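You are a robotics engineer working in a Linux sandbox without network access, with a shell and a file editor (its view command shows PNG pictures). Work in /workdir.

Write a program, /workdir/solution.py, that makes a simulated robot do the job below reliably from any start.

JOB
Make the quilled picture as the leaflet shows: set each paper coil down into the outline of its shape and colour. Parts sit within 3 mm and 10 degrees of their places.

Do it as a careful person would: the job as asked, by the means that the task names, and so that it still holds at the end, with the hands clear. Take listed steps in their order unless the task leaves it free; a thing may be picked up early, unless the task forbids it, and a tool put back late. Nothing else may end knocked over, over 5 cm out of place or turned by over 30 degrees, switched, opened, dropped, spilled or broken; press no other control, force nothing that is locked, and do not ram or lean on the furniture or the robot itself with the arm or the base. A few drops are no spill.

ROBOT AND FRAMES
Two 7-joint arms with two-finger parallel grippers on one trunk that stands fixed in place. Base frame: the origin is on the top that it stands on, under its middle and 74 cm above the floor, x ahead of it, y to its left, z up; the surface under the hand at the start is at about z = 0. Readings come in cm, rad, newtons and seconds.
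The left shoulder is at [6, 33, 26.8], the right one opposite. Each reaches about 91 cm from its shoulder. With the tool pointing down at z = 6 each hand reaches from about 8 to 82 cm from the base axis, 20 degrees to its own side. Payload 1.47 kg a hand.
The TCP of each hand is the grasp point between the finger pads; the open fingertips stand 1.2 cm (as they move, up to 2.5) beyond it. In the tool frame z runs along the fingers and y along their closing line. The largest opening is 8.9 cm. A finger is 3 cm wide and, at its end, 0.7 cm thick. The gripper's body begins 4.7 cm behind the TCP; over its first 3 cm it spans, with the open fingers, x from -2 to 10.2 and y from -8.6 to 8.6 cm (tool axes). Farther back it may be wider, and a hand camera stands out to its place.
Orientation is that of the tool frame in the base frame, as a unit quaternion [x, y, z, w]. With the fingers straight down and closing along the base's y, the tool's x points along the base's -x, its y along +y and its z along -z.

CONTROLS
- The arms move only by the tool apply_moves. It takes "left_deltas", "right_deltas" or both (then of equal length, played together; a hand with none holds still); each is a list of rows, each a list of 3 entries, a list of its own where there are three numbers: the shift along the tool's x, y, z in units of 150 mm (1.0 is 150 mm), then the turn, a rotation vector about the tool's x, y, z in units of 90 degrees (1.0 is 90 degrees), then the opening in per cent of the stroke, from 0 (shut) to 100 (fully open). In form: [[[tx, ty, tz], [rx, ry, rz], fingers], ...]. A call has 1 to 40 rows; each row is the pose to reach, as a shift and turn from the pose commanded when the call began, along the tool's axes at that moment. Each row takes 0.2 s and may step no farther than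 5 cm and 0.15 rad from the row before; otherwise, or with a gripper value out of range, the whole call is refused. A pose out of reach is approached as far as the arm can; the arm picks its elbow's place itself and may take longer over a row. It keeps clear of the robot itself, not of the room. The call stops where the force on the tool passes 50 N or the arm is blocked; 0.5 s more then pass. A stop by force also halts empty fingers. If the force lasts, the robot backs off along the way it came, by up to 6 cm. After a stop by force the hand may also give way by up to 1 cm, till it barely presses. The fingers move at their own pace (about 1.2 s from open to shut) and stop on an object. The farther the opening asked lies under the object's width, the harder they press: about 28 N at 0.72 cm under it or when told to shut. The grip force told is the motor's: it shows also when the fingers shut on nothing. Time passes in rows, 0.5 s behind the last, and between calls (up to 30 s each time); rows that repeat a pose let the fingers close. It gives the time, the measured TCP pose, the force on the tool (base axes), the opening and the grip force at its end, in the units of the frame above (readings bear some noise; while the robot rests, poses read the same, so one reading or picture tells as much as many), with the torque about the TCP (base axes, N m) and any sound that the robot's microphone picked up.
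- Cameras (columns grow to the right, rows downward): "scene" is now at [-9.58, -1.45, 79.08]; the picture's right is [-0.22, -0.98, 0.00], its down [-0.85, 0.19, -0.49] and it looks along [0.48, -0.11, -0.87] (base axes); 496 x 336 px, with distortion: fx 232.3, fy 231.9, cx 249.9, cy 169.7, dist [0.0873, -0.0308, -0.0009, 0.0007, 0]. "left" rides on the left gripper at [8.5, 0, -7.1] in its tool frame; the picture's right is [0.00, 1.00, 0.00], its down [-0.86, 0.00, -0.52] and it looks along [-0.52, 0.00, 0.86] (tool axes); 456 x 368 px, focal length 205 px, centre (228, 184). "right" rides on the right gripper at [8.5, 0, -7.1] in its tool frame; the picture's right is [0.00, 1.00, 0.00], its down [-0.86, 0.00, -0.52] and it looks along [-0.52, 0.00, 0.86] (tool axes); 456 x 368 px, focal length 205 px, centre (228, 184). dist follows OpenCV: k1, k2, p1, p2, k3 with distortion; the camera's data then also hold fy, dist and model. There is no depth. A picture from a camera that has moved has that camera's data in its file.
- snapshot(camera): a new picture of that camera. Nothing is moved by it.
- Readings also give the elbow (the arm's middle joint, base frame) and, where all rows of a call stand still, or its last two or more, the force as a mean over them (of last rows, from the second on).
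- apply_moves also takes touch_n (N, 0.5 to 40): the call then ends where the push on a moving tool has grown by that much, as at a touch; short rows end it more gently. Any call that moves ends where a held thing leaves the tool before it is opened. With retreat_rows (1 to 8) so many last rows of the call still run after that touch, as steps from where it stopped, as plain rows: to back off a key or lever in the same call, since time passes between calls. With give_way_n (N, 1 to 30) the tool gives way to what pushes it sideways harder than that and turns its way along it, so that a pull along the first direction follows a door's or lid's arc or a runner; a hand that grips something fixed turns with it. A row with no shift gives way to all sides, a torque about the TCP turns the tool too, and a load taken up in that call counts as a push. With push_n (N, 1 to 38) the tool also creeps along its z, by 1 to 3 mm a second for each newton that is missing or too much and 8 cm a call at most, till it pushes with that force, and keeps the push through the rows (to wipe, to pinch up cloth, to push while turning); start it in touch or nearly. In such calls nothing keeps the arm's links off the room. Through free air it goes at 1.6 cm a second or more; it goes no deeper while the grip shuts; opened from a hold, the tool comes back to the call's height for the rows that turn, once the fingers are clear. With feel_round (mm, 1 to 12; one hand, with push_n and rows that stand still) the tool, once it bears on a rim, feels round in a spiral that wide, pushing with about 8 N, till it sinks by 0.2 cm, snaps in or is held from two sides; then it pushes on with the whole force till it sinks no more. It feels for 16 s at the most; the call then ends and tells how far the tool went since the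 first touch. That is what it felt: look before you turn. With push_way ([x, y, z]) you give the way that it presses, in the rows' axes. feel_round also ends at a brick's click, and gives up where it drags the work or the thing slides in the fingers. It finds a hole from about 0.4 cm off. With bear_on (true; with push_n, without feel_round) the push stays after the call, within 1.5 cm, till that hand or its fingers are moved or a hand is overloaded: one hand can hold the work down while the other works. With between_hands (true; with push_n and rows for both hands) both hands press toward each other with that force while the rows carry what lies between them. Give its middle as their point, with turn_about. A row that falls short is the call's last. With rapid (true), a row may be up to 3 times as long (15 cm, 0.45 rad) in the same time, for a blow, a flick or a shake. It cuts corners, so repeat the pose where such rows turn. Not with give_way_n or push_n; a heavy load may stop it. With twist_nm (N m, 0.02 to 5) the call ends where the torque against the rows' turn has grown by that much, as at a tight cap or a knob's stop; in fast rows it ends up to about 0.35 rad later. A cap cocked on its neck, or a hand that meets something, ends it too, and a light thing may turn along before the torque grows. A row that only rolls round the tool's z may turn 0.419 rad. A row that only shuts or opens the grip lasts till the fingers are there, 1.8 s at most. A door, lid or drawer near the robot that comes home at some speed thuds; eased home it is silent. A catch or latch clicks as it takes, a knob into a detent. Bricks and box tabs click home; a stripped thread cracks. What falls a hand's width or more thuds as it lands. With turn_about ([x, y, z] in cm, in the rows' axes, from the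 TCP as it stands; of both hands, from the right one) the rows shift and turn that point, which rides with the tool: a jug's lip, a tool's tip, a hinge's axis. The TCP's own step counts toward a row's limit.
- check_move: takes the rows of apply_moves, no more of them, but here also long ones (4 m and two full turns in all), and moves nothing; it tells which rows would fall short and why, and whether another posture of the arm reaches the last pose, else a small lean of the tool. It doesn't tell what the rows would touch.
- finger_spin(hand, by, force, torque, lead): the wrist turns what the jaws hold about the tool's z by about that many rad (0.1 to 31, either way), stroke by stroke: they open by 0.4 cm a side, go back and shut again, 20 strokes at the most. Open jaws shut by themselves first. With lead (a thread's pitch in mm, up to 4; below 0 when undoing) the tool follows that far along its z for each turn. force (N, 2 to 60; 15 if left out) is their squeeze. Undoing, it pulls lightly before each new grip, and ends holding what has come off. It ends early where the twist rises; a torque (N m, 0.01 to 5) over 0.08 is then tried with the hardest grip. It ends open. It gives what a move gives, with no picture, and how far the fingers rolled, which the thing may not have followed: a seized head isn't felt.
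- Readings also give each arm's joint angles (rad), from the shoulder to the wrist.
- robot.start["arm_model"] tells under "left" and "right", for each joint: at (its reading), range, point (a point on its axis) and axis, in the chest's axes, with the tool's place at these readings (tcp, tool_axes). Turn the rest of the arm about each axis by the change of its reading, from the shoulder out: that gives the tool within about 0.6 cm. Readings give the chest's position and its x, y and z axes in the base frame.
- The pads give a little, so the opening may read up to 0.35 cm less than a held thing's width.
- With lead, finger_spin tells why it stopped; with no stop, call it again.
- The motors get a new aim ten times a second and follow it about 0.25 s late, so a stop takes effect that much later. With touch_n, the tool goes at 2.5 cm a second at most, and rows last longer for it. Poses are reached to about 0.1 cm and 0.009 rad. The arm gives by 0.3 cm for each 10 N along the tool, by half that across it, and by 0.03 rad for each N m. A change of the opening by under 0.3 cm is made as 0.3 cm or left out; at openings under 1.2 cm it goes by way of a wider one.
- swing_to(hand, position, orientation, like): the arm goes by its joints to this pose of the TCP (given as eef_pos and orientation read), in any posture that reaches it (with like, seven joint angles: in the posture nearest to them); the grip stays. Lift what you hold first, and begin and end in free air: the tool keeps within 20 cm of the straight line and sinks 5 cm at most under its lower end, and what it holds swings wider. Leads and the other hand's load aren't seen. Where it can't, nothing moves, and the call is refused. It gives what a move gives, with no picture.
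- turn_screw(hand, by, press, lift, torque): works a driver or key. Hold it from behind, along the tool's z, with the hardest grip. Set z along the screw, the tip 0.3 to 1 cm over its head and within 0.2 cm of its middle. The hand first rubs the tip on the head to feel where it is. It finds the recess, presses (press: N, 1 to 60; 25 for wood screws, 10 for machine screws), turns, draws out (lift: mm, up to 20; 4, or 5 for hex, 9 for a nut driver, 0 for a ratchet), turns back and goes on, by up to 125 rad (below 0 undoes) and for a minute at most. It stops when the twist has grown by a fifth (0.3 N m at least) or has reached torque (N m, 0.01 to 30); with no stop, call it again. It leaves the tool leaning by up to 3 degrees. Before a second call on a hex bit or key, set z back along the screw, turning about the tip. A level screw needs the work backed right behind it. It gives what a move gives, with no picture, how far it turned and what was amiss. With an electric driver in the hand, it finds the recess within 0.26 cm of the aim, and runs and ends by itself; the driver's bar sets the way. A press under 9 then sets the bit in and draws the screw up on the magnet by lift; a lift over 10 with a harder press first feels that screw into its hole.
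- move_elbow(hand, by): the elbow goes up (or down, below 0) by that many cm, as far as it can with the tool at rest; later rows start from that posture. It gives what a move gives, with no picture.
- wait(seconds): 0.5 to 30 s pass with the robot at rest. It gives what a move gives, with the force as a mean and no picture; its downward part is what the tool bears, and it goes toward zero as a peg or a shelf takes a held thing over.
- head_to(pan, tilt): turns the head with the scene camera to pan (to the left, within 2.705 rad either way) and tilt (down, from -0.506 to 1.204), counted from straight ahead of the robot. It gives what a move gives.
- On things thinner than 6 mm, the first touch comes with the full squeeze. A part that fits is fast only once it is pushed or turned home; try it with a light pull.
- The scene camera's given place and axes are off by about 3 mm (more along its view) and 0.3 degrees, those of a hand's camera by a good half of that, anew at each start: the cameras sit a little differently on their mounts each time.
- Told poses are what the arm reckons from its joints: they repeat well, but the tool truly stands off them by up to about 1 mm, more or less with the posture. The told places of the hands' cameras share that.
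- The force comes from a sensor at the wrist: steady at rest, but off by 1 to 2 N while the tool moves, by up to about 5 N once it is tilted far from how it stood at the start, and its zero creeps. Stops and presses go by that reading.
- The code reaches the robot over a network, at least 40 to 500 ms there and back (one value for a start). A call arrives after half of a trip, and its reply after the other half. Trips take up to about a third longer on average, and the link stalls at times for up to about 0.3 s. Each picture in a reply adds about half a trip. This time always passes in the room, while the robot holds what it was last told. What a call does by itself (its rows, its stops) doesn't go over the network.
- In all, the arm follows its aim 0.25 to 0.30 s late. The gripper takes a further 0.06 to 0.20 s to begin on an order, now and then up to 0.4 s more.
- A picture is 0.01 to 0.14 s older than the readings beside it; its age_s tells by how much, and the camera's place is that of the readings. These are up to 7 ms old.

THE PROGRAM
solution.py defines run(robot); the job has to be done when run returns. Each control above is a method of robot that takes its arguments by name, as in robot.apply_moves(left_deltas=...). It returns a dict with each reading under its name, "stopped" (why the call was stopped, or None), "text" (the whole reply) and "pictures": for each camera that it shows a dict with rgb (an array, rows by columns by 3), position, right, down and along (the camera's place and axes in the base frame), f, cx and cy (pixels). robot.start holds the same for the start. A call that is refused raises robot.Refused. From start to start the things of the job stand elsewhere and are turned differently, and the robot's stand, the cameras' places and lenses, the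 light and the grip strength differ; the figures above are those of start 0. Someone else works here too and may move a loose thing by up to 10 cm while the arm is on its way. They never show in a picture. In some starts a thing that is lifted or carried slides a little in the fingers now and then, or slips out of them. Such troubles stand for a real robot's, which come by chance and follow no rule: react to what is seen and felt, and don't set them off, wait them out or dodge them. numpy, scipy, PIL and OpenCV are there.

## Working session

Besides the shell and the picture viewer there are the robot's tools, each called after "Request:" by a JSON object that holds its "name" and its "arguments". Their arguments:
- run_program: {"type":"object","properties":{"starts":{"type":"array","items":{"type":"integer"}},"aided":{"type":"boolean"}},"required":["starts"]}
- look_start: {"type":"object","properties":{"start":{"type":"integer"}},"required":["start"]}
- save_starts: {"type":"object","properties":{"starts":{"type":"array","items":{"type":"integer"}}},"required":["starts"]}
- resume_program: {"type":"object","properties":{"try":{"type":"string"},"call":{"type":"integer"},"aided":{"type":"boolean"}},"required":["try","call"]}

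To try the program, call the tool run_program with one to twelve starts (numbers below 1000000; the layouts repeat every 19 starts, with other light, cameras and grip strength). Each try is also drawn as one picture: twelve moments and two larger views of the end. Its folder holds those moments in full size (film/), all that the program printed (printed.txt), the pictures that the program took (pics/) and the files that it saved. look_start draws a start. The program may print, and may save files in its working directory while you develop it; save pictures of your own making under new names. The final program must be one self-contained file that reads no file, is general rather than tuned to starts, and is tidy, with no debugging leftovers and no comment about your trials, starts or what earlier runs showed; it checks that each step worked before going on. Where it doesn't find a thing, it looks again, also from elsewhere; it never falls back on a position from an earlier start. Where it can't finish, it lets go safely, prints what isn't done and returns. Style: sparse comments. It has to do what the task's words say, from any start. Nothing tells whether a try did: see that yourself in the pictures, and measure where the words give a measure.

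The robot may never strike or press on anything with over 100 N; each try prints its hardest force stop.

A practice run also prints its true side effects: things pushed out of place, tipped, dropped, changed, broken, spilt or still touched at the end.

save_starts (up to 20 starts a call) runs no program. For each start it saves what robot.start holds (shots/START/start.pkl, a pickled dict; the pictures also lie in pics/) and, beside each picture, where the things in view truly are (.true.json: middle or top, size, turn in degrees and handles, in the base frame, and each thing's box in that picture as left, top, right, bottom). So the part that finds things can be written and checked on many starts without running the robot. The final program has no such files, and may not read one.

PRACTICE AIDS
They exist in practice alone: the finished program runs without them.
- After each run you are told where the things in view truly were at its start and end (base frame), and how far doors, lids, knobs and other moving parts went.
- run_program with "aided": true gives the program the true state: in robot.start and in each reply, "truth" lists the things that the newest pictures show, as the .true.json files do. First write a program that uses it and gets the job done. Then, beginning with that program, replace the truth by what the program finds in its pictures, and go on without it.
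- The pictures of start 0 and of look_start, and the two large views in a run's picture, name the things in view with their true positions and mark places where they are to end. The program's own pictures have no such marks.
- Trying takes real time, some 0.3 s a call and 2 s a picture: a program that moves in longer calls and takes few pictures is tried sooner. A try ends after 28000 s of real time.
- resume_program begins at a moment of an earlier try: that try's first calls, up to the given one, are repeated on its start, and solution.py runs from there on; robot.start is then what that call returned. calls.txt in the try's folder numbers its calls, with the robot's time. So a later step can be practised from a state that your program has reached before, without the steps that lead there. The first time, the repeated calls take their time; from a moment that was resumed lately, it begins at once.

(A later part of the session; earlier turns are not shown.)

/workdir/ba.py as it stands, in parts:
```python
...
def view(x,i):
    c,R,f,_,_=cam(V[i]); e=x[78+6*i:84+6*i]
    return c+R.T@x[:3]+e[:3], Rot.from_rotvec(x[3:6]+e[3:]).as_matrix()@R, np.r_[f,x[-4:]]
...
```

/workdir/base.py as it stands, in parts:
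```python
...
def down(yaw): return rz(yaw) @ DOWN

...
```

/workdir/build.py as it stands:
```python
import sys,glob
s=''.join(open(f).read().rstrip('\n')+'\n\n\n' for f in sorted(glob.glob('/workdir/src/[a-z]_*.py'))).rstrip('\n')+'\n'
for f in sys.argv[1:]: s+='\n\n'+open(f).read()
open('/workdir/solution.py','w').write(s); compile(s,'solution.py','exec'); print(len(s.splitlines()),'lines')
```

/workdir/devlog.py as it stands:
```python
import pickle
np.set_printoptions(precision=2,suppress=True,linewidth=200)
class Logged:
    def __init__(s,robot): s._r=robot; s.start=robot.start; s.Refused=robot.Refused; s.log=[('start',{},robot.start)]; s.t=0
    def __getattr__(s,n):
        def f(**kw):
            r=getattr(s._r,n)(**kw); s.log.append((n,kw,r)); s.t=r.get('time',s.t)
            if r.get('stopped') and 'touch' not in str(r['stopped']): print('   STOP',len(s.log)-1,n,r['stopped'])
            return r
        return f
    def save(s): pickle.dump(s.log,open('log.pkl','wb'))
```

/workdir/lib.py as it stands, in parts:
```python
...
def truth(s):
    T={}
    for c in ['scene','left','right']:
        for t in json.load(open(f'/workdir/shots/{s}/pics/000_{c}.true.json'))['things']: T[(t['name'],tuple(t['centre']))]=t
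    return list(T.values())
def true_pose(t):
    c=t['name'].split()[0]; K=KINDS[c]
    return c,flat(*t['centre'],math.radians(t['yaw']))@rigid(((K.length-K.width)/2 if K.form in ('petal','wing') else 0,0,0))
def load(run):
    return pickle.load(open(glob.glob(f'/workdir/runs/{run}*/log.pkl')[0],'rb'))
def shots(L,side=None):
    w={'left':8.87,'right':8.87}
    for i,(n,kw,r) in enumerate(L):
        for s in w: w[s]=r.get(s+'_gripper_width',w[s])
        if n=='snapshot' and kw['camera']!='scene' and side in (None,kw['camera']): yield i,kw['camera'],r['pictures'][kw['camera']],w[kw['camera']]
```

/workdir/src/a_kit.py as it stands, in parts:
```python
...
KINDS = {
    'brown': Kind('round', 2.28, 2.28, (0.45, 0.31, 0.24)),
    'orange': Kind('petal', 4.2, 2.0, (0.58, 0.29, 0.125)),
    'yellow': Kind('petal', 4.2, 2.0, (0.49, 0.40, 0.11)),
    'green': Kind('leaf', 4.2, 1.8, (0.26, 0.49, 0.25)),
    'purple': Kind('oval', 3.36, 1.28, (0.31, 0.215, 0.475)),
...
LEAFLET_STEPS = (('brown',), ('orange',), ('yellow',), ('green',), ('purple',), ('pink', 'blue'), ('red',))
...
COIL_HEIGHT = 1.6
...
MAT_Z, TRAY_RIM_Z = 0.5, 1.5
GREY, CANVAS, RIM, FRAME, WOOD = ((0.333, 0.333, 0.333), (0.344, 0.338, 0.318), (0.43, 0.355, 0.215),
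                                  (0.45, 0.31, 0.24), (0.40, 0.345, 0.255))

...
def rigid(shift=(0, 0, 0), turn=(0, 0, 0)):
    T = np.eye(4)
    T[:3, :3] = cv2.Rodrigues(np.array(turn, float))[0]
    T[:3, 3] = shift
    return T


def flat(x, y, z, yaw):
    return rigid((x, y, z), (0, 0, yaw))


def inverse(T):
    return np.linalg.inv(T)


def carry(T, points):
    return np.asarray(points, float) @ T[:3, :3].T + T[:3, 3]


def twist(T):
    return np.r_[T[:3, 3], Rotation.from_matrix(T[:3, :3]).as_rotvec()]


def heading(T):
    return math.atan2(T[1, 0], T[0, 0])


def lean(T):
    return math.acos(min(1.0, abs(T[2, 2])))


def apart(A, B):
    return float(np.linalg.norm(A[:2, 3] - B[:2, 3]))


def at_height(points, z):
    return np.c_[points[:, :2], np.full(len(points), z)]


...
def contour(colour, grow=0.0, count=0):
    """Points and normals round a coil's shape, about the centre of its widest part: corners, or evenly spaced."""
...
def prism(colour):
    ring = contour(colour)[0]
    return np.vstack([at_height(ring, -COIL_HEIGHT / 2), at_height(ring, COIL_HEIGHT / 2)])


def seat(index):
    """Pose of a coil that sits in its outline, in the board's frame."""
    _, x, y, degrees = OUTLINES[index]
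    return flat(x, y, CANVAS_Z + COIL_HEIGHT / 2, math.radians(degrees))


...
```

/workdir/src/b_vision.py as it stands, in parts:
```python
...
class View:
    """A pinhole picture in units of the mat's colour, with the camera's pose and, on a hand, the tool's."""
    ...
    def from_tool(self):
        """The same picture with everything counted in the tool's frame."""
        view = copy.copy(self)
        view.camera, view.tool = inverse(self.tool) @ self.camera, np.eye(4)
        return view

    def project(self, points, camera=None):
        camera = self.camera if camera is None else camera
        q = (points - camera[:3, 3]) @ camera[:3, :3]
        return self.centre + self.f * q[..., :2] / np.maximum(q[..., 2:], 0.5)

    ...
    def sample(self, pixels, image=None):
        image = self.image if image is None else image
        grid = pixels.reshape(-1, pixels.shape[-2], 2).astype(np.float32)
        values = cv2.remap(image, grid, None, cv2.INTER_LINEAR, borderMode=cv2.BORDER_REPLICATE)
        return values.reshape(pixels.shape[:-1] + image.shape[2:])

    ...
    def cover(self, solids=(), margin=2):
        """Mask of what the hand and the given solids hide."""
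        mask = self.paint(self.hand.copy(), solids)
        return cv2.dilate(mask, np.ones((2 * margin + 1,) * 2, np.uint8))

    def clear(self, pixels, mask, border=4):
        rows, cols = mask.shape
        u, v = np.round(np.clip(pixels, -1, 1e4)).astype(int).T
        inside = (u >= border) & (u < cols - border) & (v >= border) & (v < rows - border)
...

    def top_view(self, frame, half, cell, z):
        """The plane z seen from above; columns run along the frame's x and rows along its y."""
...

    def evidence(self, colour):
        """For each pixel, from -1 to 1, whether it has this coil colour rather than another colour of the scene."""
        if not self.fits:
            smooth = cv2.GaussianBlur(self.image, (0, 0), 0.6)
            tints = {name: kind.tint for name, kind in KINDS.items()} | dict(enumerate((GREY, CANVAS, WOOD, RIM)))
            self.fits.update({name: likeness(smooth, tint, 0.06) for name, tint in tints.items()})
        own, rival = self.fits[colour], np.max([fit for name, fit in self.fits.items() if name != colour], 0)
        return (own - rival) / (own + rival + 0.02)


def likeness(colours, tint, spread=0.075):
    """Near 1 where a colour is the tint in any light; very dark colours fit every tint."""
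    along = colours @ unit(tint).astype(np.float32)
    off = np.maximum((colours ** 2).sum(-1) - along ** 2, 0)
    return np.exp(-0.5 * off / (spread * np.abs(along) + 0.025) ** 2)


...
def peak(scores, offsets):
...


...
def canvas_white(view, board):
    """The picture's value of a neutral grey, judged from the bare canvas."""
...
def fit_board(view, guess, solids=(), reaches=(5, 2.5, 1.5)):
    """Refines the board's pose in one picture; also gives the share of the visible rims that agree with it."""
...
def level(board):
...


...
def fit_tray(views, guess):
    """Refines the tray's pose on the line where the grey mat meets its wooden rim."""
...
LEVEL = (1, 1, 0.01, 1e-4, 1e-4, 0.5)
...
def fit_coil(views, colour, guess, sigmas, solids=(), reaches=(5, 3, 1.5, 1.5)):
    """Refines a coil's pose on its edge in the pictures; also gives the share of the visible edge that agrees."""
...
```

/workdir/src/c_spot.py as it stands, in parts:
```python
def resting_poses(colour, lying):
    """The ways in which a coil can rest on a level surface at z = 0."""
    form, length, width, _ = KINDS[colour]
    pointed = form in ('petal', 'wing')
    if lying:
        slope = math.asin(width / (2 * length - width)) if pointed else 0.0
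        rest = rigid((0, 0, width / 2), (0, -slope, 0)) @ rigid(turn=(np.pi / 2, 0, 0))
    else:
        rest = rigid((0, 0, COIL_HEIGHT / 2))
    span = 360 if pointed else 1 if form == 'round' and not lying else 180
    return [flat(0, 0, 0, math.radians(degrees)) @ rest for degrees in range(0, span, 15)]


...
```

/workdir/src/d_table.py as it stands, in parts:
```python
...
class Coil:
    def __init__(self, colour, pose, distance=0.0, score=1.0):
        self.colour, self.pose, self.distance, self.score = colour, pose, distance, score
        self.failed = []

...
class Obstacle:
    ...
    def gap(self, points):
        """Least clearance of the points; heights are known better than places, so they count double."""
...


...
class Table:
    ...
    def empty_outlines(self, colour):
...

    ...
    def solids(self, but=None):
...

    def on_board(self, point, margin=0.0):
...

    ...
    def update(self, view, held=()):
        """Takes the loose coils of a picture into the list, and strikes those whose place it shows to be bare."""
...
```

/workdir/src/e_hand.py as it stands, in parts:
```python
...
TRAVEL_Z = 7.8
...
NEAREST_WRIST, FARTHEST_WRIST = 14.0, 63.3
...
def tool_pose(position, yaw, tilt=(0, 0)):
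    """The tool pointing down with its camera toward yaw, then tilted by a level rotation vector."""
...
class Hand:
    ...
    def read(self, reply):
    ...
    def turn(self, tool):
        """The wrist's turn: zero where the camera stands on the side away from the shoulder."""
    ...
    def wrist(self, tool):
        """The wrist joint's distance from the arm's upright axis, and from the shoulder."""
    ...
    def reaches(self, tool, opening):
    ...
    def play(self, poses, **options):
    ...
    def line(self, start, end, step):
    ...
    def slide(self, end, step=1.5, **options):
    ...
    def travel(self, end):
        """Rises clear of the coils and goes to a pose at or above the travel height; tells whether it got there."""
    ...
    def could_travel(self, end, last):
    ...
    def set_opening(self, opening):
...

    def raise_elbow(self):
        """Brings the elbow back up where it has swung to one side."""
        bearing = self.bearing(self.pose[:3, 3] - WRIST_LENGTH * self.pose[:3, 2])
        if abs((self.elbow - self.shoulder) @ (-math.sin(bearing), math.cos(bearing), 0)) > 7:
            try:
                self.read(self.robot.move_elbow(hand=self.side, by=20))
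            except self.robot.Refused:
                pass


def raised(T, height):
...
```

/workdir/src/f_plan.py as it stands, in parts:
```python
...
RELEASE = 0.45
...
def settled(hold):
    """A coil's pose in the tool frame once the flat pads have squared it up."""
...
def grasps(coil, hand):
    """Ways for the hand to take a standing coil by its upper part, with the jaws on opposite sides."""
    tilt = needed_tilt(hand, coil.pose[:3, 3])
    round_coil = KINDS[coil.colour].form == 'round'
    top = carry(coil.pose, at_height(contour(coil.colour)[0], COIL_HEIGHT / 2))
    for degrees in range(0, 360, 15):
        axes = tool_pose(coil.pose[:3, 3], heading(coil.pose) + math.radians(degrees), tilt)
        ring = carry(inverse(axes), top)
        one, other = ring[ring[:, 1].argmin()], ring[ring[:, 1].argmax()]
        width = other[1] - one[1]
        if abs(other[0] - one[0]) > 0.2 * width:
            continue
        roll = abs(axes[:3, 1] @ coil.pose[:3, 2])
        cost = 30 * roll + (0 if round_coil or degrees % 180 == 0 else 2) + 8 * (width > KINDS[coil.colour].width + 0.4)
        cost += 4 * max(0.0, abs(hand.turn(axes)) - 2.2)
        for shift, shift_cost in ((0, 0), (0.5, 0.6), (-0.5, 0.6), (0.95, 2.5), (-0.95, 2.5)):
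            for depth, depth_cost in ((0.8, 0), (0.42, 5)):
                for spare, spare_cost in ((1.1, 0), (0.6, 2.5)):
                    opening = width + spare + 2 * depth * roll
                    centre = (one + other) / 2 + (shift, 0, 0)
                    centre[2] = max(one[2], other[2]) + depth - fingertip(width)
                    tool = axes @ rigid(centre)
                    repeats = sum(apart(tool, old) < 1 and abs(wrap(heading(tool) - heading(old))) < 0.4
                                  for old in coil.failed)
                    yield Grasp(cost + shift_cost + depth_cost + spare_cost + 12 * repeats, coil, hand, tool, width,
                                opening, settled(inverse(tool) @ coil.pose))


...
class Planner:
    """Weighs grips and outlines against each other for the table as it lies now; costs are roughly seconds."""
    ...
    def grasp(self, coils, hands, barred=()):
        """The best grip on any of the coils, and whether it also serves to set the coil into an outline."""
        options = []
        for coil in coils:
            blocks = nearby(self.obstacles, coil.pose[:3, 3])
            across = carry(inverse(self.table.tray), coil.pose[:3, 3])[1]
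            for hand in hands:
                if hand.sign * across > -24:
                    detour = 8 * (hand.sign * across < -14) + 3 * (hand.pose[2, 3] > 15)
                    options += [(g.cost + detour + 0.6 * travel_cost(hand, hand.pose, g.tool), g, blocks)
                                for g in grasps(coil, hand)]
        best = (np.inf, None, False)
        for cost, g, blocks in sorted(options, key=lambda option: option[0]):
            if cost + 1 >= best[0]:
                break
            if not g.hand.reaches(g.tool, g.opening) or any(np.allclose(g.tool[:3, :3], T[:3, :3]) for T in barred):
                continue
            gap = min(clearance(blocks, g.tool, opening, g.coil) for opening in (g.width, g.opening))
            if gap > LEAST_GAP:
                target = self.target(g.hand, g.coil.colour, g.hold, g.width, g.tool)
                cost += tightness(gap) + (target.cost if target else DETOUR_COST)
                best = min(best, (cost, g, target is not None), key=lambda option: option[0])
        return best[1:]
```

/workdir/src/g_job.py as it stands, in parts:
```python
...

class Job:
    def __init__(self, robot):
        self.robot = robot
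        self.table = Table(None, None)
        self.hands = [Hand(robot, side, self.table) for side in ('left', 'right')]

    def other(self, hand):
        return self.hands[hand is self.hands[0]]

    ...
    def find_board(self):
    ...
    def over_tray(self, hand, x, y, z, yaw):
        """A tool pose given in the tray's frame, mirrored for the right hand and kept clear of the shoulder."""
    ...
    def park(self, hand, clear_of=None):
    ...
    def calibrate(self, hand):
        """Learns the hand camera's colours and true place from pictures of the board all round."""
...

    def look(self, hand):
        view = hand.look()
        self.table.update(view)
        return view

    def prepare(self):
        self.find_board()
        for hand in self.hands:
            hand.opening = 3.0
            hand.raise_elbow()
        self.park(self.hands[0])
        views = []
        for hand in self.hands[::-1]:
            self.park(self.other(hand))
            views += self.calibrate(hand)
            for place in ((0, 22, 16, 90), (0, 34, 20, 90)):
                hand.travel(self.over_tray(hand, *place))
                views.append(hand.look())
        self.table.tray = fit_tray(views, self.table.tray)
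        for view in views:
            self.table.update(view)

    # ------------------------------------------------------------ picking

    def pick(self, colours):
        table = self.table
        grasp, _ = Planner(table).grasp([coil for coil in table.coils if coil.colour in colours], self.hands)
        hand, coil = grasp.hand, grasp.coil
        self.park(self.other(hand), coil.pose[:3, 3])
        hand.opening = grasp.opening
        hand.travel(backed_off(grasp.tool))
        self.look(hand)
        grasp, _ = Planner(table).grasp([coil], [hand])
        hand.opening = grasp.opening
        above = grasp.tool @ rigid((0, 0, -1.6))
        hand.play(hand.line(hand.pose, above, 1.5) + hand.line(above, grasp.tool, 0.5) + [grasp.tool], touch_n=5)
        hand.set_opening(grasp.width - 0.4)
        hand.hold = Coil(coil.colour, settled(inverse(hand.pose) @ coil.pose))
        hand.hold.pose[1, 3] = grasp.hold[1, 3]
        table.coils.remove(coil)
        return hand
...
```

View /workdir/v/a.png

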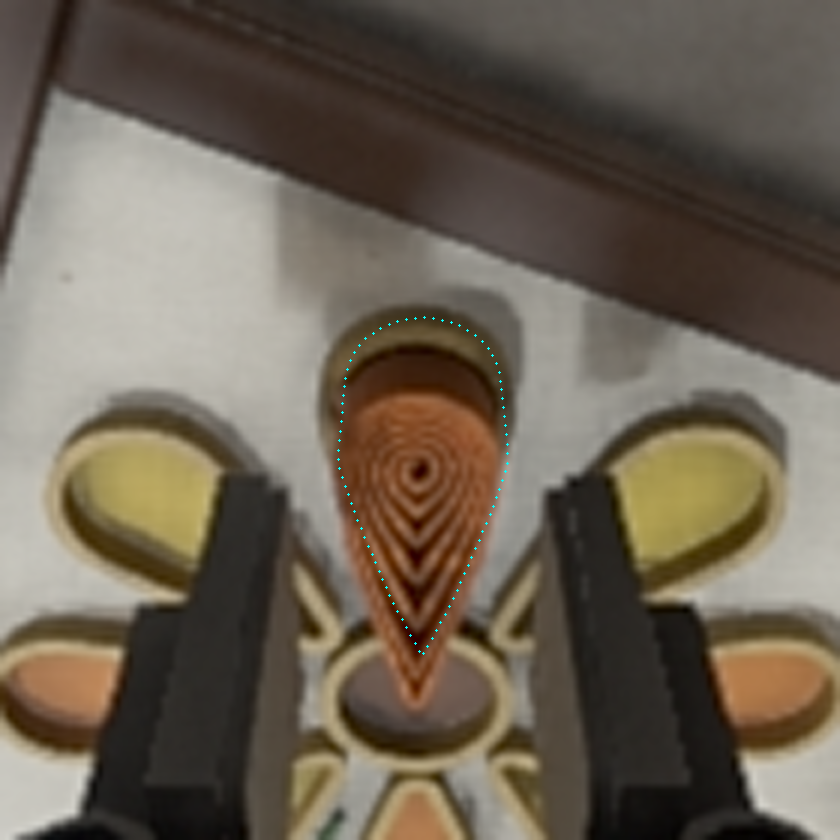

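```bash
cd /workdir; cat > t15.py <<'E'
from lib import *
S=pickle.load(open('scene19.pkl','rb'))
acc={}
for s in range(19):
    st=pickle.load(open(f'shots/{s}/start.pkl','rb')); _,_,tr=S[s]; tb=truth(s)[0]; b=flat(tb['centre'][0],tb['centre'][1],0,math.radians(tb['yaw']))
    TR=[true_pose(t) for t in truth(s)[1:]]
    for side in ('left','right'):
        p=st['pictures'][side]; v=View(p,1,opening=8.87); w=canvas_white(v,b)
        if w is None: continue
        v=View(p,w,opening=8.87); line=[]
        def add(k,P):
            px=v.project(P); ok=v.clear(px,v.cover())
            if ok.sum()>=len(ok)*.6 and ok.any():
                x=np.median(v.sample(px[ok]),0); acc.setdefault(k,[]).append(np.r_[x/x.sum(),x.sum()])
        for c,T in TR: add(c,carry(T,at_height(contour(c,0,12)[0]*.45,.8)))
        for x in (-18,-22):
            for y in range(-40,41,10): add('wood',carry(tr,np.array([[x,y+d,0] for d in (-1,0,1)])))
        for y in range(-30,31,10): add('mat',carry(tr,np.array([[-13,y+d,0] for d in (-1,0,1)])))
        add('frame',carry(b,np.array([[x,y,2.7] for x in (-12.7,12.7) for y in range(-8,9)])))
for k,a in acc.items():
    a=np.array(a); print(k,len(a),np.median(a,0),np.percentile(a,10,0),np.percentile(a,90,0), KINDS[k].tint if k in KINDS else '')
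E
python3 t15.py
```

```text
brown 17 [0.457 0.31  0.233 1.076] [0.445 0.306 0.226 0.952] [0.464 0.312 0.243 1.222] (0.45, 0.31, 0.24)
yellow 81 [0.493 0.401 0.107 1.581] [0.481 0.396 0.088 1.25 ] [0.509 0.405 0.12  1.818] (0.49, 0.4, 0.11)
orange 90 [0.59  0.289 0.121 1.258] [0.574 0.284 0.107 0.996] [0.606 0.294 0.136 1.442] (0.58, 0.29, 0.125)
green 25 [0.261 0.497 0.243 0.871] [0.253 0.484 0.23  0.783] [0.267 0.508 0.253 1.019] (0.26, 0.49, 0.25)
purple 26 [0.312 0.215 0.471 0.961] [0.308 0.21  0.455 0.751] [0.322 0.225 0.478 1.062] (0.31, 0.215, 0.475)
blue 38 [0.161 0.277 0.563 1.103] [0.151 0.272 0.553 0.827] [0.167 0.283 0.574 1.253] (0.16, 0.275, 0.565)
pink 20 [0.453 0.225 0.323 2.049] [0.443 0.218 0.321 1.831] [0.461 0.231 0.329 2.274] (0.45, 0.22, 0.33)
frame 18 [0.421 0.315 0.264 0.987] [0.408 0.313 0.254 0.9  ] [0.434 0.32  0.274 1.075] 
mat 14 [0.339 0.333 0.327 2.129] [0.336 0.321 0.282 1.082] [0.397 0.335 0.331 2.794] 
wood 6 [0.388 0.341 0.27  2.047] [0.373 0.339 0.251 1.055] [0.407 0.349 0.282 2.608] 
```

```bash
cd /workdir; python3 - <<'E'
s=open('src/a_kit.py').read()
s=s.replace("(0.45, 0.31, 0.24)),\n    'orange'","(0.457, 0.31, 0.233)),\n    'orange'").replace("(0.58, 0.29, 0.125)","(0.59, 0.289, 0.121)").replace("(0.49, 0.40, 0.11)","(0.493, 0.40, 0.107)").replace("(0.26, 0.49, 0.25)","(0.26, 0.497, 0.243)").replace("(0.45, 0.22, 0.33)","(0.453, 0.224, 0.323)").replace("(0.45, 0.31, 0.24), (0.40, 0.345, 0.255))","(0.44, 0.313, 0.247), (0.395, 0.343, 0.262))")
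open('src/a_kit.py','w').write(s)
s=open('src/b_vision.py').read()
s=s.replace("def likeness(colours, tint, spread=0.075):","def likeness(colours, tint, spread, noise=0.025):").replace("np.abs(along) + 0.025)","np.abs(along) + noise)").replace("likeness(smooth, tint, 0.06)","likeness(smooth, tint, 0.05, 0.012)")
open('src/b_vision.py','w').write(s)
E
cat >> src/c_spot.py <<'E'


def grain(view, colour, T, margin):
    """The direction of the lines on a coil's top face, drawn in the coil's frame; it hardly changes with the light."""
    _, length, width, _ = KINDS[colour]
    middle = T @ rigid(((contour(colour)[0][:, 0].min() + contour(colour)[0][:, 0].max()) / 2, 0, 0))
    top, seen = view.top_view(middle, (length / 2 + margin, width / 2 + margin), GRAIN_CELL, COIL_HEIGHT / 2)
    shade = cv2.GaussianBlur(np.log(top.sum(-1) + 0.08), (0, 0), 1.0)
    gy, gx = np.gradient(shade)
    field = np.stack([gx ** 2 - gy ** 2, 2 * gx * gy], -1) / (gx ** 2 + gy ** 2 + 0.03 ** 2)[..., None]
    return (field * cv2.erode(seen.astype(np.uint8), np.ones((5, 5), np.uint8))[..., None]).astype(np.float32)


def displacement(sample, view, colour, T):
    """How far either end of a coil's top shows from where pose T would put it, and how well the top is recognised."""
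    field = grain(view, colour, T, 0.8)
    ring = contour(colour, 0.08)[0][:, :2]
    ring = (ring - (ring.min(0) + ring.max(0)) / 2) / GRAIN_CELL + (np.array(sample.shape[1::-1]) - 1) / 2
    face = cv2.fillConvexPoly(np.zeros(sample.shape[:2], np.float32), np.round(ring).astype(np.int32), 1)
    ramp = np.linspace(0, 1, sample.shape[1], dtype=np.float32)
    shifts, scores = [], []
    for weight in (ramp, 1 - ramp) if KINDS[colour].form != 'round' else (1,):
        template = sample * (face * weight ** 2)[..., None]
        match = cv2.matchTemplate(field, template, cv2.TM_CCORR) / ((template * sample).sum() + 1e-6)
        _, score, _, (u, v) = cv2.minMaxLoc(match)
        du, dv = (peak(line[None], np.arange(len(line)) - (len(line) - 1) / 2)[0][0] for line in (match[v], match[:, u]))
        shifts.append(GRAIN_CELL * np.array([du, dv]))
        scores.append(score)
    return np.array(shifts), min(scores)
E
sed -i 's/^def resting_poses/GRAIN_CELL = 0.05\n\n\ndef resting_poses/' src/c_spot.py
cat > t16.py <<'E'
from lib import *
L=load('007'); c=rigid(np.array([0.37,-0.07,-4.25])/10,np.array([-0.01,0.01,0.01])/10); w=np.array([189.96,189.98,195.22])
S=list(shots(L,'left')); B=flat(34.62,5.94,0,math.radians(-90.12))
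H0=rigid((-0.05,0,2.44),(-3.1416,0,0)); ims=[]
V=[View(p,w,c,wd) for i,side,p,wd in S[6:12]+S[-1:]]
ref=grain(V[1].from_tool(),'orange',H0,.2)
for v in V[1:6]: print(*displacement(ref,v.from_tool(),'orange',H0))
T,q=fit_coil([V[0]],'orange',flat(44.41,33.7,1.3,math.radians(107)),LEVEL); ref2=grain(V[0],'orange',T,.2)
print('look ref'); 
for v in V[1:3]: print(*displacement(ref2,v.from_tool(),'orange',H0))
b,_=fit_board(V[-1],B); print(*displacement(ref2,V[-1],'orange',b@seat(1)))
print('empty',*displacement(ref2,V[-1],'orange',b@seat(2)))
L=pickle.load(open('runs/004_start0/log.pkl','rb')); cal=pickle.load(open('cal0.pkl','rb'))
TR=[true_pose(t) for t in truth(0)[1:]]
for col in ('yellow','orange','green','pink','brown'):
    V={l[0].split(':')[1]:View(l[3]['pictures']['left'],cal['left'][2],cal['left'][1],l[2]['left_gripper_width']) for l in L if l[0].startswith(col)}
    T=min([t for cc,t in TR if cc==col],key=lambda t:apart(t,V['open'].tool))
    Ta,_=fit_coil([V['above']],col,T,LEVEL); Ts,_=fit_coil([V['shut']],col,T,LEVEL); H=inverse(V['shut'].tool)@Ts
    ra=grain(V['above'],col,Ta,.2); rs=grain(V['shut'],col,Ts,.2)
    for n,r,v,P in (('shut>up',rs,V['up'].from_tool(),H),('above>up',ra,V['up'].from_tool(),H),('above>over',ra,V['over'],Ta),('shut>over',rs,V['over'],Ta),('miss',rs,V['over'],rigid((3,0,0))@Ta)):
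        d,sc=displacement(r,v,col,P); print(col,n,d.ravel(),round(sc,2))
E
python3 t16.py
```

```text
[[ 0. -0.]
 [ 0. -0.]] 0.9999579787254333
[[-0.001  0.001]
 [ 0.002 -0.   ]] 0.7867480516433716
[[ 0.188  0.004]
 [-0.012  0.002]] 0.5546510219573975
[[0.197 0.003]
 [0.195 0.003]] 0.5592681169509888
[[0.185 0.002]
 [0.189 0.003]] 0.549338698387146
look ref
[[-0.01  -0.004]
 [-0.014  0.002]] 0.2838600277900696
[[-0.011 -0.003]
 [-0.032 -0.001]] 0.31183692812919617
[[-0.087  0.6  ]
 [-0.6   -0.393]] 0.00197918014600873
empty [[ 0.6  0.6]
 [ 0.6 -0.6]] 0.032501522451639175
yellow shut>up [ 0.     0.001 -0.     0.   ] 0.77
yellow above>up [0.041 0.005 0.017 0.004] 0.38
yellow above>over [-0.051  0.031 -0.031  0.036] 0.37
yellow shut>over [-0.105  0.015 -0.04   0.031] 0.28
yellow miss [0.047 0.6   0.009 0.6  ] 0.01
orange shut>up [0.006 0.001 0.    0.   ] 0.68
orange above>up [-0.005 -0.003  0.004 -0.003] 0.27
orange above>over [ 0.022 -0.003  0.047  0.004] 0.52
orange shut>over [0.015 0.034 0.031 0.009] 0.3
orange miss [-0.6   -0.6    0.455 -0.592] 0.04
green shut>up [-0.003  0.002 -0.005  0.001] 0.66
green above>up [0.001 0.006 0.002 0.006] 0.32
green above>over [-0.014  0.009 -0.01  -0.004] 0.51
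green shut>over [-0.011  0.017  0.564 -0.047] 0.27
green miss [-0.386 -0.506  0.037  0.5  ] 0.01
pink shut>up [-0.005  0.008  0.009  0.003] 0.65
pink above>up [-0.006  0.042  0.041 -0.004] 0.31
pink above>over [ 0.049  0.008  0.052 -0.016] 0.42
pink shut>over [ 0.05  -0.009  0.053 -0.007] 0.38
pink miss [ 0.384  0.302 -0.322  0.6  ] 0.01
brown shut>up [0.006 0.001] 0.65
brown above>up [-0.033  0.008] 0.26
brown above>over [ 0.025 -0.005] 0.4
brown shut>over [ 0.049 -0.023] 0.28
brown miss [-0.042 -0.475] 0.01
```

```bash
cd /workdir; python3 - <<'E'
s=open('src/g_job.py').read()
a=s.index('    def look(self, hand):')
s=s[:a]+'''    def look(self, hand):
        view = hand.look()
        held = [carry(view.tool, hand.hold.solid)] if hand.hold else []
        board, agree = fit_board(view, self.table.board, self.table.solids() + held)
        if agree > 0.5:
            self.table.board = level(board)
        self.table.update(view, held)
        return view

    def prepare(self):
        self.find_board()
        for hand in self.hands:
            hand.opening = 3.0
            hand.raise_elbow()
        views = []
        for hand in self.hands:
            self.park(self.other(hand))
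            views += self.calibrate(hand)
            hand.travel(self.over_tray(hand, *VIEWPOINTS[0]))
            views.append(hand.look())
            self.park(hand)
            views.append(hand.look())
        self.table.tray = fit_tray(views, self.table.tray)
        for view in views:
            self.table.update(view)

    def wanted(self, colours):
        return [coil for coil in self.table.coils if coil.colour in colours and len(coil.failed) < 5]

    def search(self, colours):
        for hand in sorted(self.hands, key=lambda hand: hand.pose[2, 3]):
            for viewpoint in VIEWPOINTS:
                pose = self.over_tray(hand, *viewpoint)
                self.park(self.other(hand), pose[:3, 3])
                hand.opening = 6.0
                hand.travel(pose)
                self.look(hand)
                if self.wanted(colours):
                    return True
        return False

    # ------------------------------------------------------------ picking

    def pick(self, colours):
        """Takes up a loose coil of one of these colours; gives the hand that holds it, or None."""
        table, barred, seen = self.table, [], None
        for _ in range(12):
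            if not self.wanted(colours) and not self.search(colours):
                return None
            grasp = Planner(table).grasp(self.wanted(colours), self.hands, barred)[0]
            if grasp is None:
                return None
            hand, coil, above = grasp.hand, grasp.coil, backed_off(grasp.tool)
            offset = twist(inverse(hand.pose) @ above)
            hand.opening = grasp.opening
            if seen == (hand, coil) and np.linalg.norm(offset[:3]) < 1.3 and np.linalg.norm(offset[3:]) < 0.3:
                if self.grip(grasp):
                    return hand
                coil.failed.append(grasp.tool)
            self.park(self.other(hand), coil.pose[:3, 3])
            if lean(grasp.tool) > 0.02 and not hand.could_travel(above, grasp.tool):
                barred.append(grasp.tool)
                continue
            if not hand.travel(above):
                barred.append(grasp.tool)
            if lean(hand.pose) < 0.05:
                hand.raise_elbow()
            before = coil.pose
            view = self.look(hand)
            seen = (hand, coil) if coil.pose is not before else None
            if seen:
                coil.grain = grain(view, coil.colour, coil.pose, 0.2)
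            elif coil in table.coils:
                coil.failed.append(grasp.tool)
        return None

    def grip(self, grasp):
        hand, coil = grasp.hand, grasp.coil
        above, near = backed_off(grasp.tool), grasp.tool @ rigid((0, 0, -1.4))
        poses = hand.line(hand.pose, above, 0.7) + hand.line(above, near, 1.5) + hand.line(near, grasp.tool, 0.5)
        hand.play(poses, touch_n=6)
        if np.linalg.norm(hand.pose[:3, 3] - grasp.tool[:3, 3]) < 0.35:
            hand.set_opening(grasp.width - 0.4)
            if hand.grips():
                view = hand.look().from_tool()
                guess = settled(inverse(hand.pose) @ coil.pose)
                guess[1, 3] = grasp.hold[1, 3]
                upright = lean(hand.pose) < 0.03 and not self.table.on_board(coil.pose[:3, 3])
                pose, agree = fit_coil([view], coil.colour, guess, IN_HAND if upright else TILTED, reaches=(3, 1.5, 1.5))
                hand.hold = Hold(coil.colour, pose, upright and agree > 0.45 and abs(hand.width - grasp.width) < 0.2,
                                 grain(view, coil.colour, pose, 0.2), coil.grain)
                self.table.coils.remove(coil)
                return True
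            hand.set_opening(grasp.opening)
        hand.slide(backed_off(hand.pose))
        return False

    # ------------------------------------------------------------ putting down

    def still_holds(self, hand):
        """If the coil has left the fingers, opens them and looks for it where it fell."""
        if hand.grips():
            return True
        hand.hold = None
        hand.opening = 5.0
        hand.travel(tool_pose(np.r_[hand.pose[:2, 3], 12], heading(hand.pose)))
        self.look(hand)
        return False

    def let_go(self, hand, spare):
        hand.set_opening(hand.width + spare)
        hand.hold = None
        end = backed_off(hand.pose)
        near = hand.pose @ rigid((0, 0, -1.0))
        hand.play(hand.line(hand.pose, near, 0.5) + hand.line(near, end, 1.5))

    def place(self, hand):
        """Sets the held coil into an outline; where that can't be done from this grip, lays it on the mat."""
        table, hold = self.table, hand.hold
        for _ in range(3):
            target = hold.exact and Planner(table).target(hand, hold.colour, hold.pose, hand.width, hand.pose)
            if not target:
                break
            self.park(self.other(hand), (table.board @ target.rest)[:3, 3])
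            hand.travel(raised(table.board @ target.rest @ inverse(hold.pose), 2.4))
            if not self.still_holds(hand):
                return
            view = hand.look()
            if hold.slid(view):
                break
            board, agree = fit_board(view, table.board, table.solids() + [carry(view.tool, hold.solid)])
            if agree < 0.4:
                continue
            table.board = level(board)
            rest = board @ target.rest
            rest = flat(*rest[:3, 3], heading(rest))
            if self.insert(hand, rest):
                self.let_go(hand, RELEASE)
                view = hand.look()
                board, agree = fit_board(view, table.board, table.solids() + [carry(rest, prism(hold.colour))])
                shifts, score = displacement(hold.top, view, hold.colour, board @ target.rest)
                print('seated', hold.colour, shifts.ravel(), score, agree)
                table.filled.add(target.outline)
                return
            if not self.still_holds(hand):
                return
        self.set_down(hand)

    def insert(self, hand, rest):
        """Lowers the coil into the outline; tells whether it went all the way down."""
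        hold = hand.hold
        goal = rest @ rigid((0.03 * (KINDS[hold.colour].form in ('petal', 'wing')), 0, 0)) @ inverse(hold.pose)
        high, low = raised(goal, hand.pose[2, 3] - goal[2, 3]), raised(goal, 1.0)
        hand.play(hand.line(hand.pose, high, 0.5) + hand.line(high, low, 0.5), touch_n=5)
        if not hand.stopped:
            start = raised(goal, 0.8)
            hand.play([low, start] + hand.line(start, raised(goal, -0.15), 0.12), touch_n=4)
        print('insert', twist(inverse(goal) @ hand.pose)[:3] * 10, hand.force)
        if hand.pose[2, 3] - goal[2, 3] < 0.22 and hand.grips():
            return True
        hand.slide(raised(hand.pose, 1.2), 0.6)
        return False

    def set_down(self, hand):
        table, hold = self.table, hand.hold
        for _ in range(3):
            rest = Planner(table).spot(hand, self.hands)
            goal = rest @ inverse(hold.pose)
            self.park(self.other(hand), goal[:3, 3])
            hand.travel(raised(goal, 4.0))
            if not self.still_holds(hand):
                return
            self.look(hand)
            if all(apart(coil.pose, rest) > 4.5 for coil in table.coils):
                break
        hand.play(hand.line(hand.pose, raised(goal, 1.6), 1.2) + hand.line(raised(goal, 1.6), raised(goal, -0.5), 0.17),
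                  touch_n=4)
        self.let_go(hand, 1.0)
        table.coils.append(Coil(hold.colour, rest, 30.0))

    # ------------------------------------------------------------ the whole picture

    def make_picture(self):
        self.prepare()
        for step in LEAFLET_STEPS:
            for _ in range(24):
                colours = [colour for colour in step if self.table.empty_outlines(colour)]
                hand = colours and self.pick(colours)
                if not hand:
                    break
                self.place(hand)
        for hand in self.hands:
            self.park(hand)


def backed_off(tool):
    """The tool drawn back along its own axis to the travel height."""
    return tool @ rigid((0, 0, min(-2.0, (TRAVEL_Z - tool[2, 3]) / tool[2, 2])))


def run(robot):
    Job(robot).make_picture()
'''
s=s.replace('''class Job:''','''# Places to look from: x and y in the tray's frame, height, and the direction in which the camera stands out (degrees).
VIEWPOINTS = ((0, 22, 15, 90), (9, 10, 14, 180), (-8, 24, 16, 0), (-13, 8, 16, 0), (0, 0, 13, 90), (-6, 40, 18, 0),
              (4, 38, 16, -90), (10, 26, 16, 180))
IN_HAND = (0.15, 0.05, 0.02, 1e-4, 1e-4, 0.08)
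TILTED = (0.15, 0.1, 0.2, 0.03, 0.1, 0.15)


class Hold:
    """A coil between the fingers: its pose in the tool frame, whether that is exact, and how its top looks."""

    def __init__(self, colour, pose, exact, gripped, top):
        self.colour, self.pose, self.exact, self.gripped, self.top = colour, pose, exact, gripped, top
        self.solid = carry(pose, prism(colour))

    def slid(self, view):
        shifts, score = displacement(self.gripped, view.from_tool(), self.colour, self.pose)
        print('slid?', shifts.ravel(), score)
        return np.abs(shifts).max() > 0.06 or score < 0.25


class Job:''')
open('src/g_job.py','w').write(s)
s=open('src/e_hand.py').read()
s=s.replace('''    def raise_elbow''','''    def grips(self):
        return self.squeeze > 4 and self.width > self.opening + 0.1

    def raise_elbow''')
open('src/e_hand.py','w').write(s)
s=open('src/d_table.py').read()
s=s.replace("self.failed = []","self.failed, self.grain = [], None")
open('src/d_table.py','w').write(s)
s=open('src/f_plan.py').read()
s=s.replace("target = self.target(g.hand, g.coil.colour, g.hold, g.width, g.tool)","target = lean(g.tool) < 0.02 and self.target(g.hand, g.coil.colour, g.hold, g.width, g.tool)").replace("target is not None)","bool(target))").replace("cost = 30 * roll +","cost = 40 * roll +")
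s=s.rstrip('\n')+'''

    def spot(self, hand, hands):
        """A free place on the mat for the held coil, from which it can be taken to an outline in one go."""
        table, hold = self.table, hand.hold
        blocks = [block for block in self.obstacles if block.top > MAT_Z + 0.1]
        options = []
        for x in np.arange(-11, 11.1, 1.5):
            for y in np.arange(-36, 36.1, 1.5):
                point = carry(table.tray, [(x, y, MAT_Z + COIL_HEIGHT / 2)])
                room = min(block.gap(point - (0, 0, 9)) for block in blocks)
                if room > 3.3 and hand.sign * y > -22:
                    away = np.hypot(*(point[0, :2] - hand.pose[:2, 3]))
                    options.append((away / 20 + 1.5 * max(0.0, 5 - room) + max(0.0, abs(y) - 22) / 8, point[0]))
        fallback, tried = None, 0
        for _, point in sorted(options, key=lambda option: option[0]):
            poses = [flat(*point, math.radians(degrees)) for degrees in range(0, 360, 45)]
            for rest in sorted(poses, key=lambda rest: abs(hand.turn(rest @ inverse(hold.pose)) - 0.6 * hand.turn(hand.pose))):
                tool = rest @ inverse(hold.pose)
                if hand.reaches(tool, hand.width + 1) and hand.wrist(tool)[0] > NEAREST_WRIST + 1.5:
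                    fallback = rest if fallback is None else fallback
                    tried += 1
                    if self.grasp([Coil(hold.colour, rest)], hands)[1]:
                        return rest
            if tried > 150:
                break
        return fallback
'''
open('src/f_plan.py','w').write(s)
E
cat > dev_tail.py <<'E'
def _truth(robot,colour,p):
    for n,kw,r in robot.log[::-1]:
        ts=[t for t in r.get('truth',[]) if t['name'].startswith(colour) and np.hypot(*(np.array(t['centre'][:2])-p[:2]))<3]
        if r.get('truth') is not None and n=='snapshot': return [(t['centre'],t['yaw'],t['tilt']) for t in ts]
def _trace(cls,name,fmt):
    f=getattr(cls,name)
    def g(self,*a,**k):
        r=f(self,*a,**k); m=fmt(self,r,*a,**k)
        if m: print(f'[{len(ROBOT.log)-1} {ROBOT.t:.0f}s] {name}',m)
        return r
    setattr(cls,name,g)
def _prep(j,r):
    T=j.table; s=f'board {T.board[:2,3]} {math.degrees(heading(T.board)):.1f} tray {T.tray[:2,3]} {math.degrees(heading(T.tray)):.1f} coils {len(T.coils)} '+' '.join(f'{c.colour[:2]}({c.pose[0,3]:.0f},{c.pose[1,3]:.0f})'+('L' if lean(c.pose)>.5 else '') for c in T.coils)
    ROBOT.cal={h.side:(h.white,h.correction) for h in j.hands}; ROBOT.cal['table']=(T.board,T.tray); pickle.dump(ROBOT.cal,open('cal.pkl','wb'))
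    return s+''.join(f'\n    {h.side} {twist(h.correction)*10} {h.white}' for h in j.hands)
_trace(Job,'prepare',_prep)
_trace(Job,'grip',lambda j,r,g:f"{r} {g.hand.side} {g.coil.colour} at {g.coil.pose[:3,3]} sc {g.coil.score:.2f} cost {g.cost:.1f} lean {math.degrees(lean(g.tool)):.0f} turn {math.degrees(g.hand.turn(g.tool)):.0f} w {g.width:.2f}/{g.hand.width:.2f} F {g.hand.squeeze}"+(f" exact {g.hand.hold.exact} d {twist(inverse(g.hold)@g.hand.hold.pose)*10}" if r else ''))
_trace(Job,'set_down',lambda j,r,h:f"{h.side} {h.pose[:3,3]}")
_trace(Job,'search',lambda j,r,c:f"{c} {r}")
_trace(Job,'still_holds',lambda j,r,h:'' if r else f"LOST {h.pose[:3,3]}")
_trace(Hand,'could_travel',lambda h,r,*a:f"{r} "+('' if r else ROBOT.log[-1][2]['text'][:300]))
_trace(Hand,'travel',lambda h,r,e:'' if r else f"SHORT {h.side} {e[:3,3]} {h.pose[:3,3]} {ROBOT.log[-1][2]['text'][:200]!r}")
_run=run
def run(robot):
    global ROBOT
    ROBOT=Logged(robot)
    try: _run(ROBOT)
    finally: ROBOT.save(); print('calls',{n:sum(l[0]==n for l in ROBOT.log) for n in {l[0] for l in ROBOT.log}})
E
sed -i "s/'touch' not in str/'as was asked' not in str/" devlog.py; python3 build.py devlog.py dev_tail.py
```

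```text
1414 lines
```

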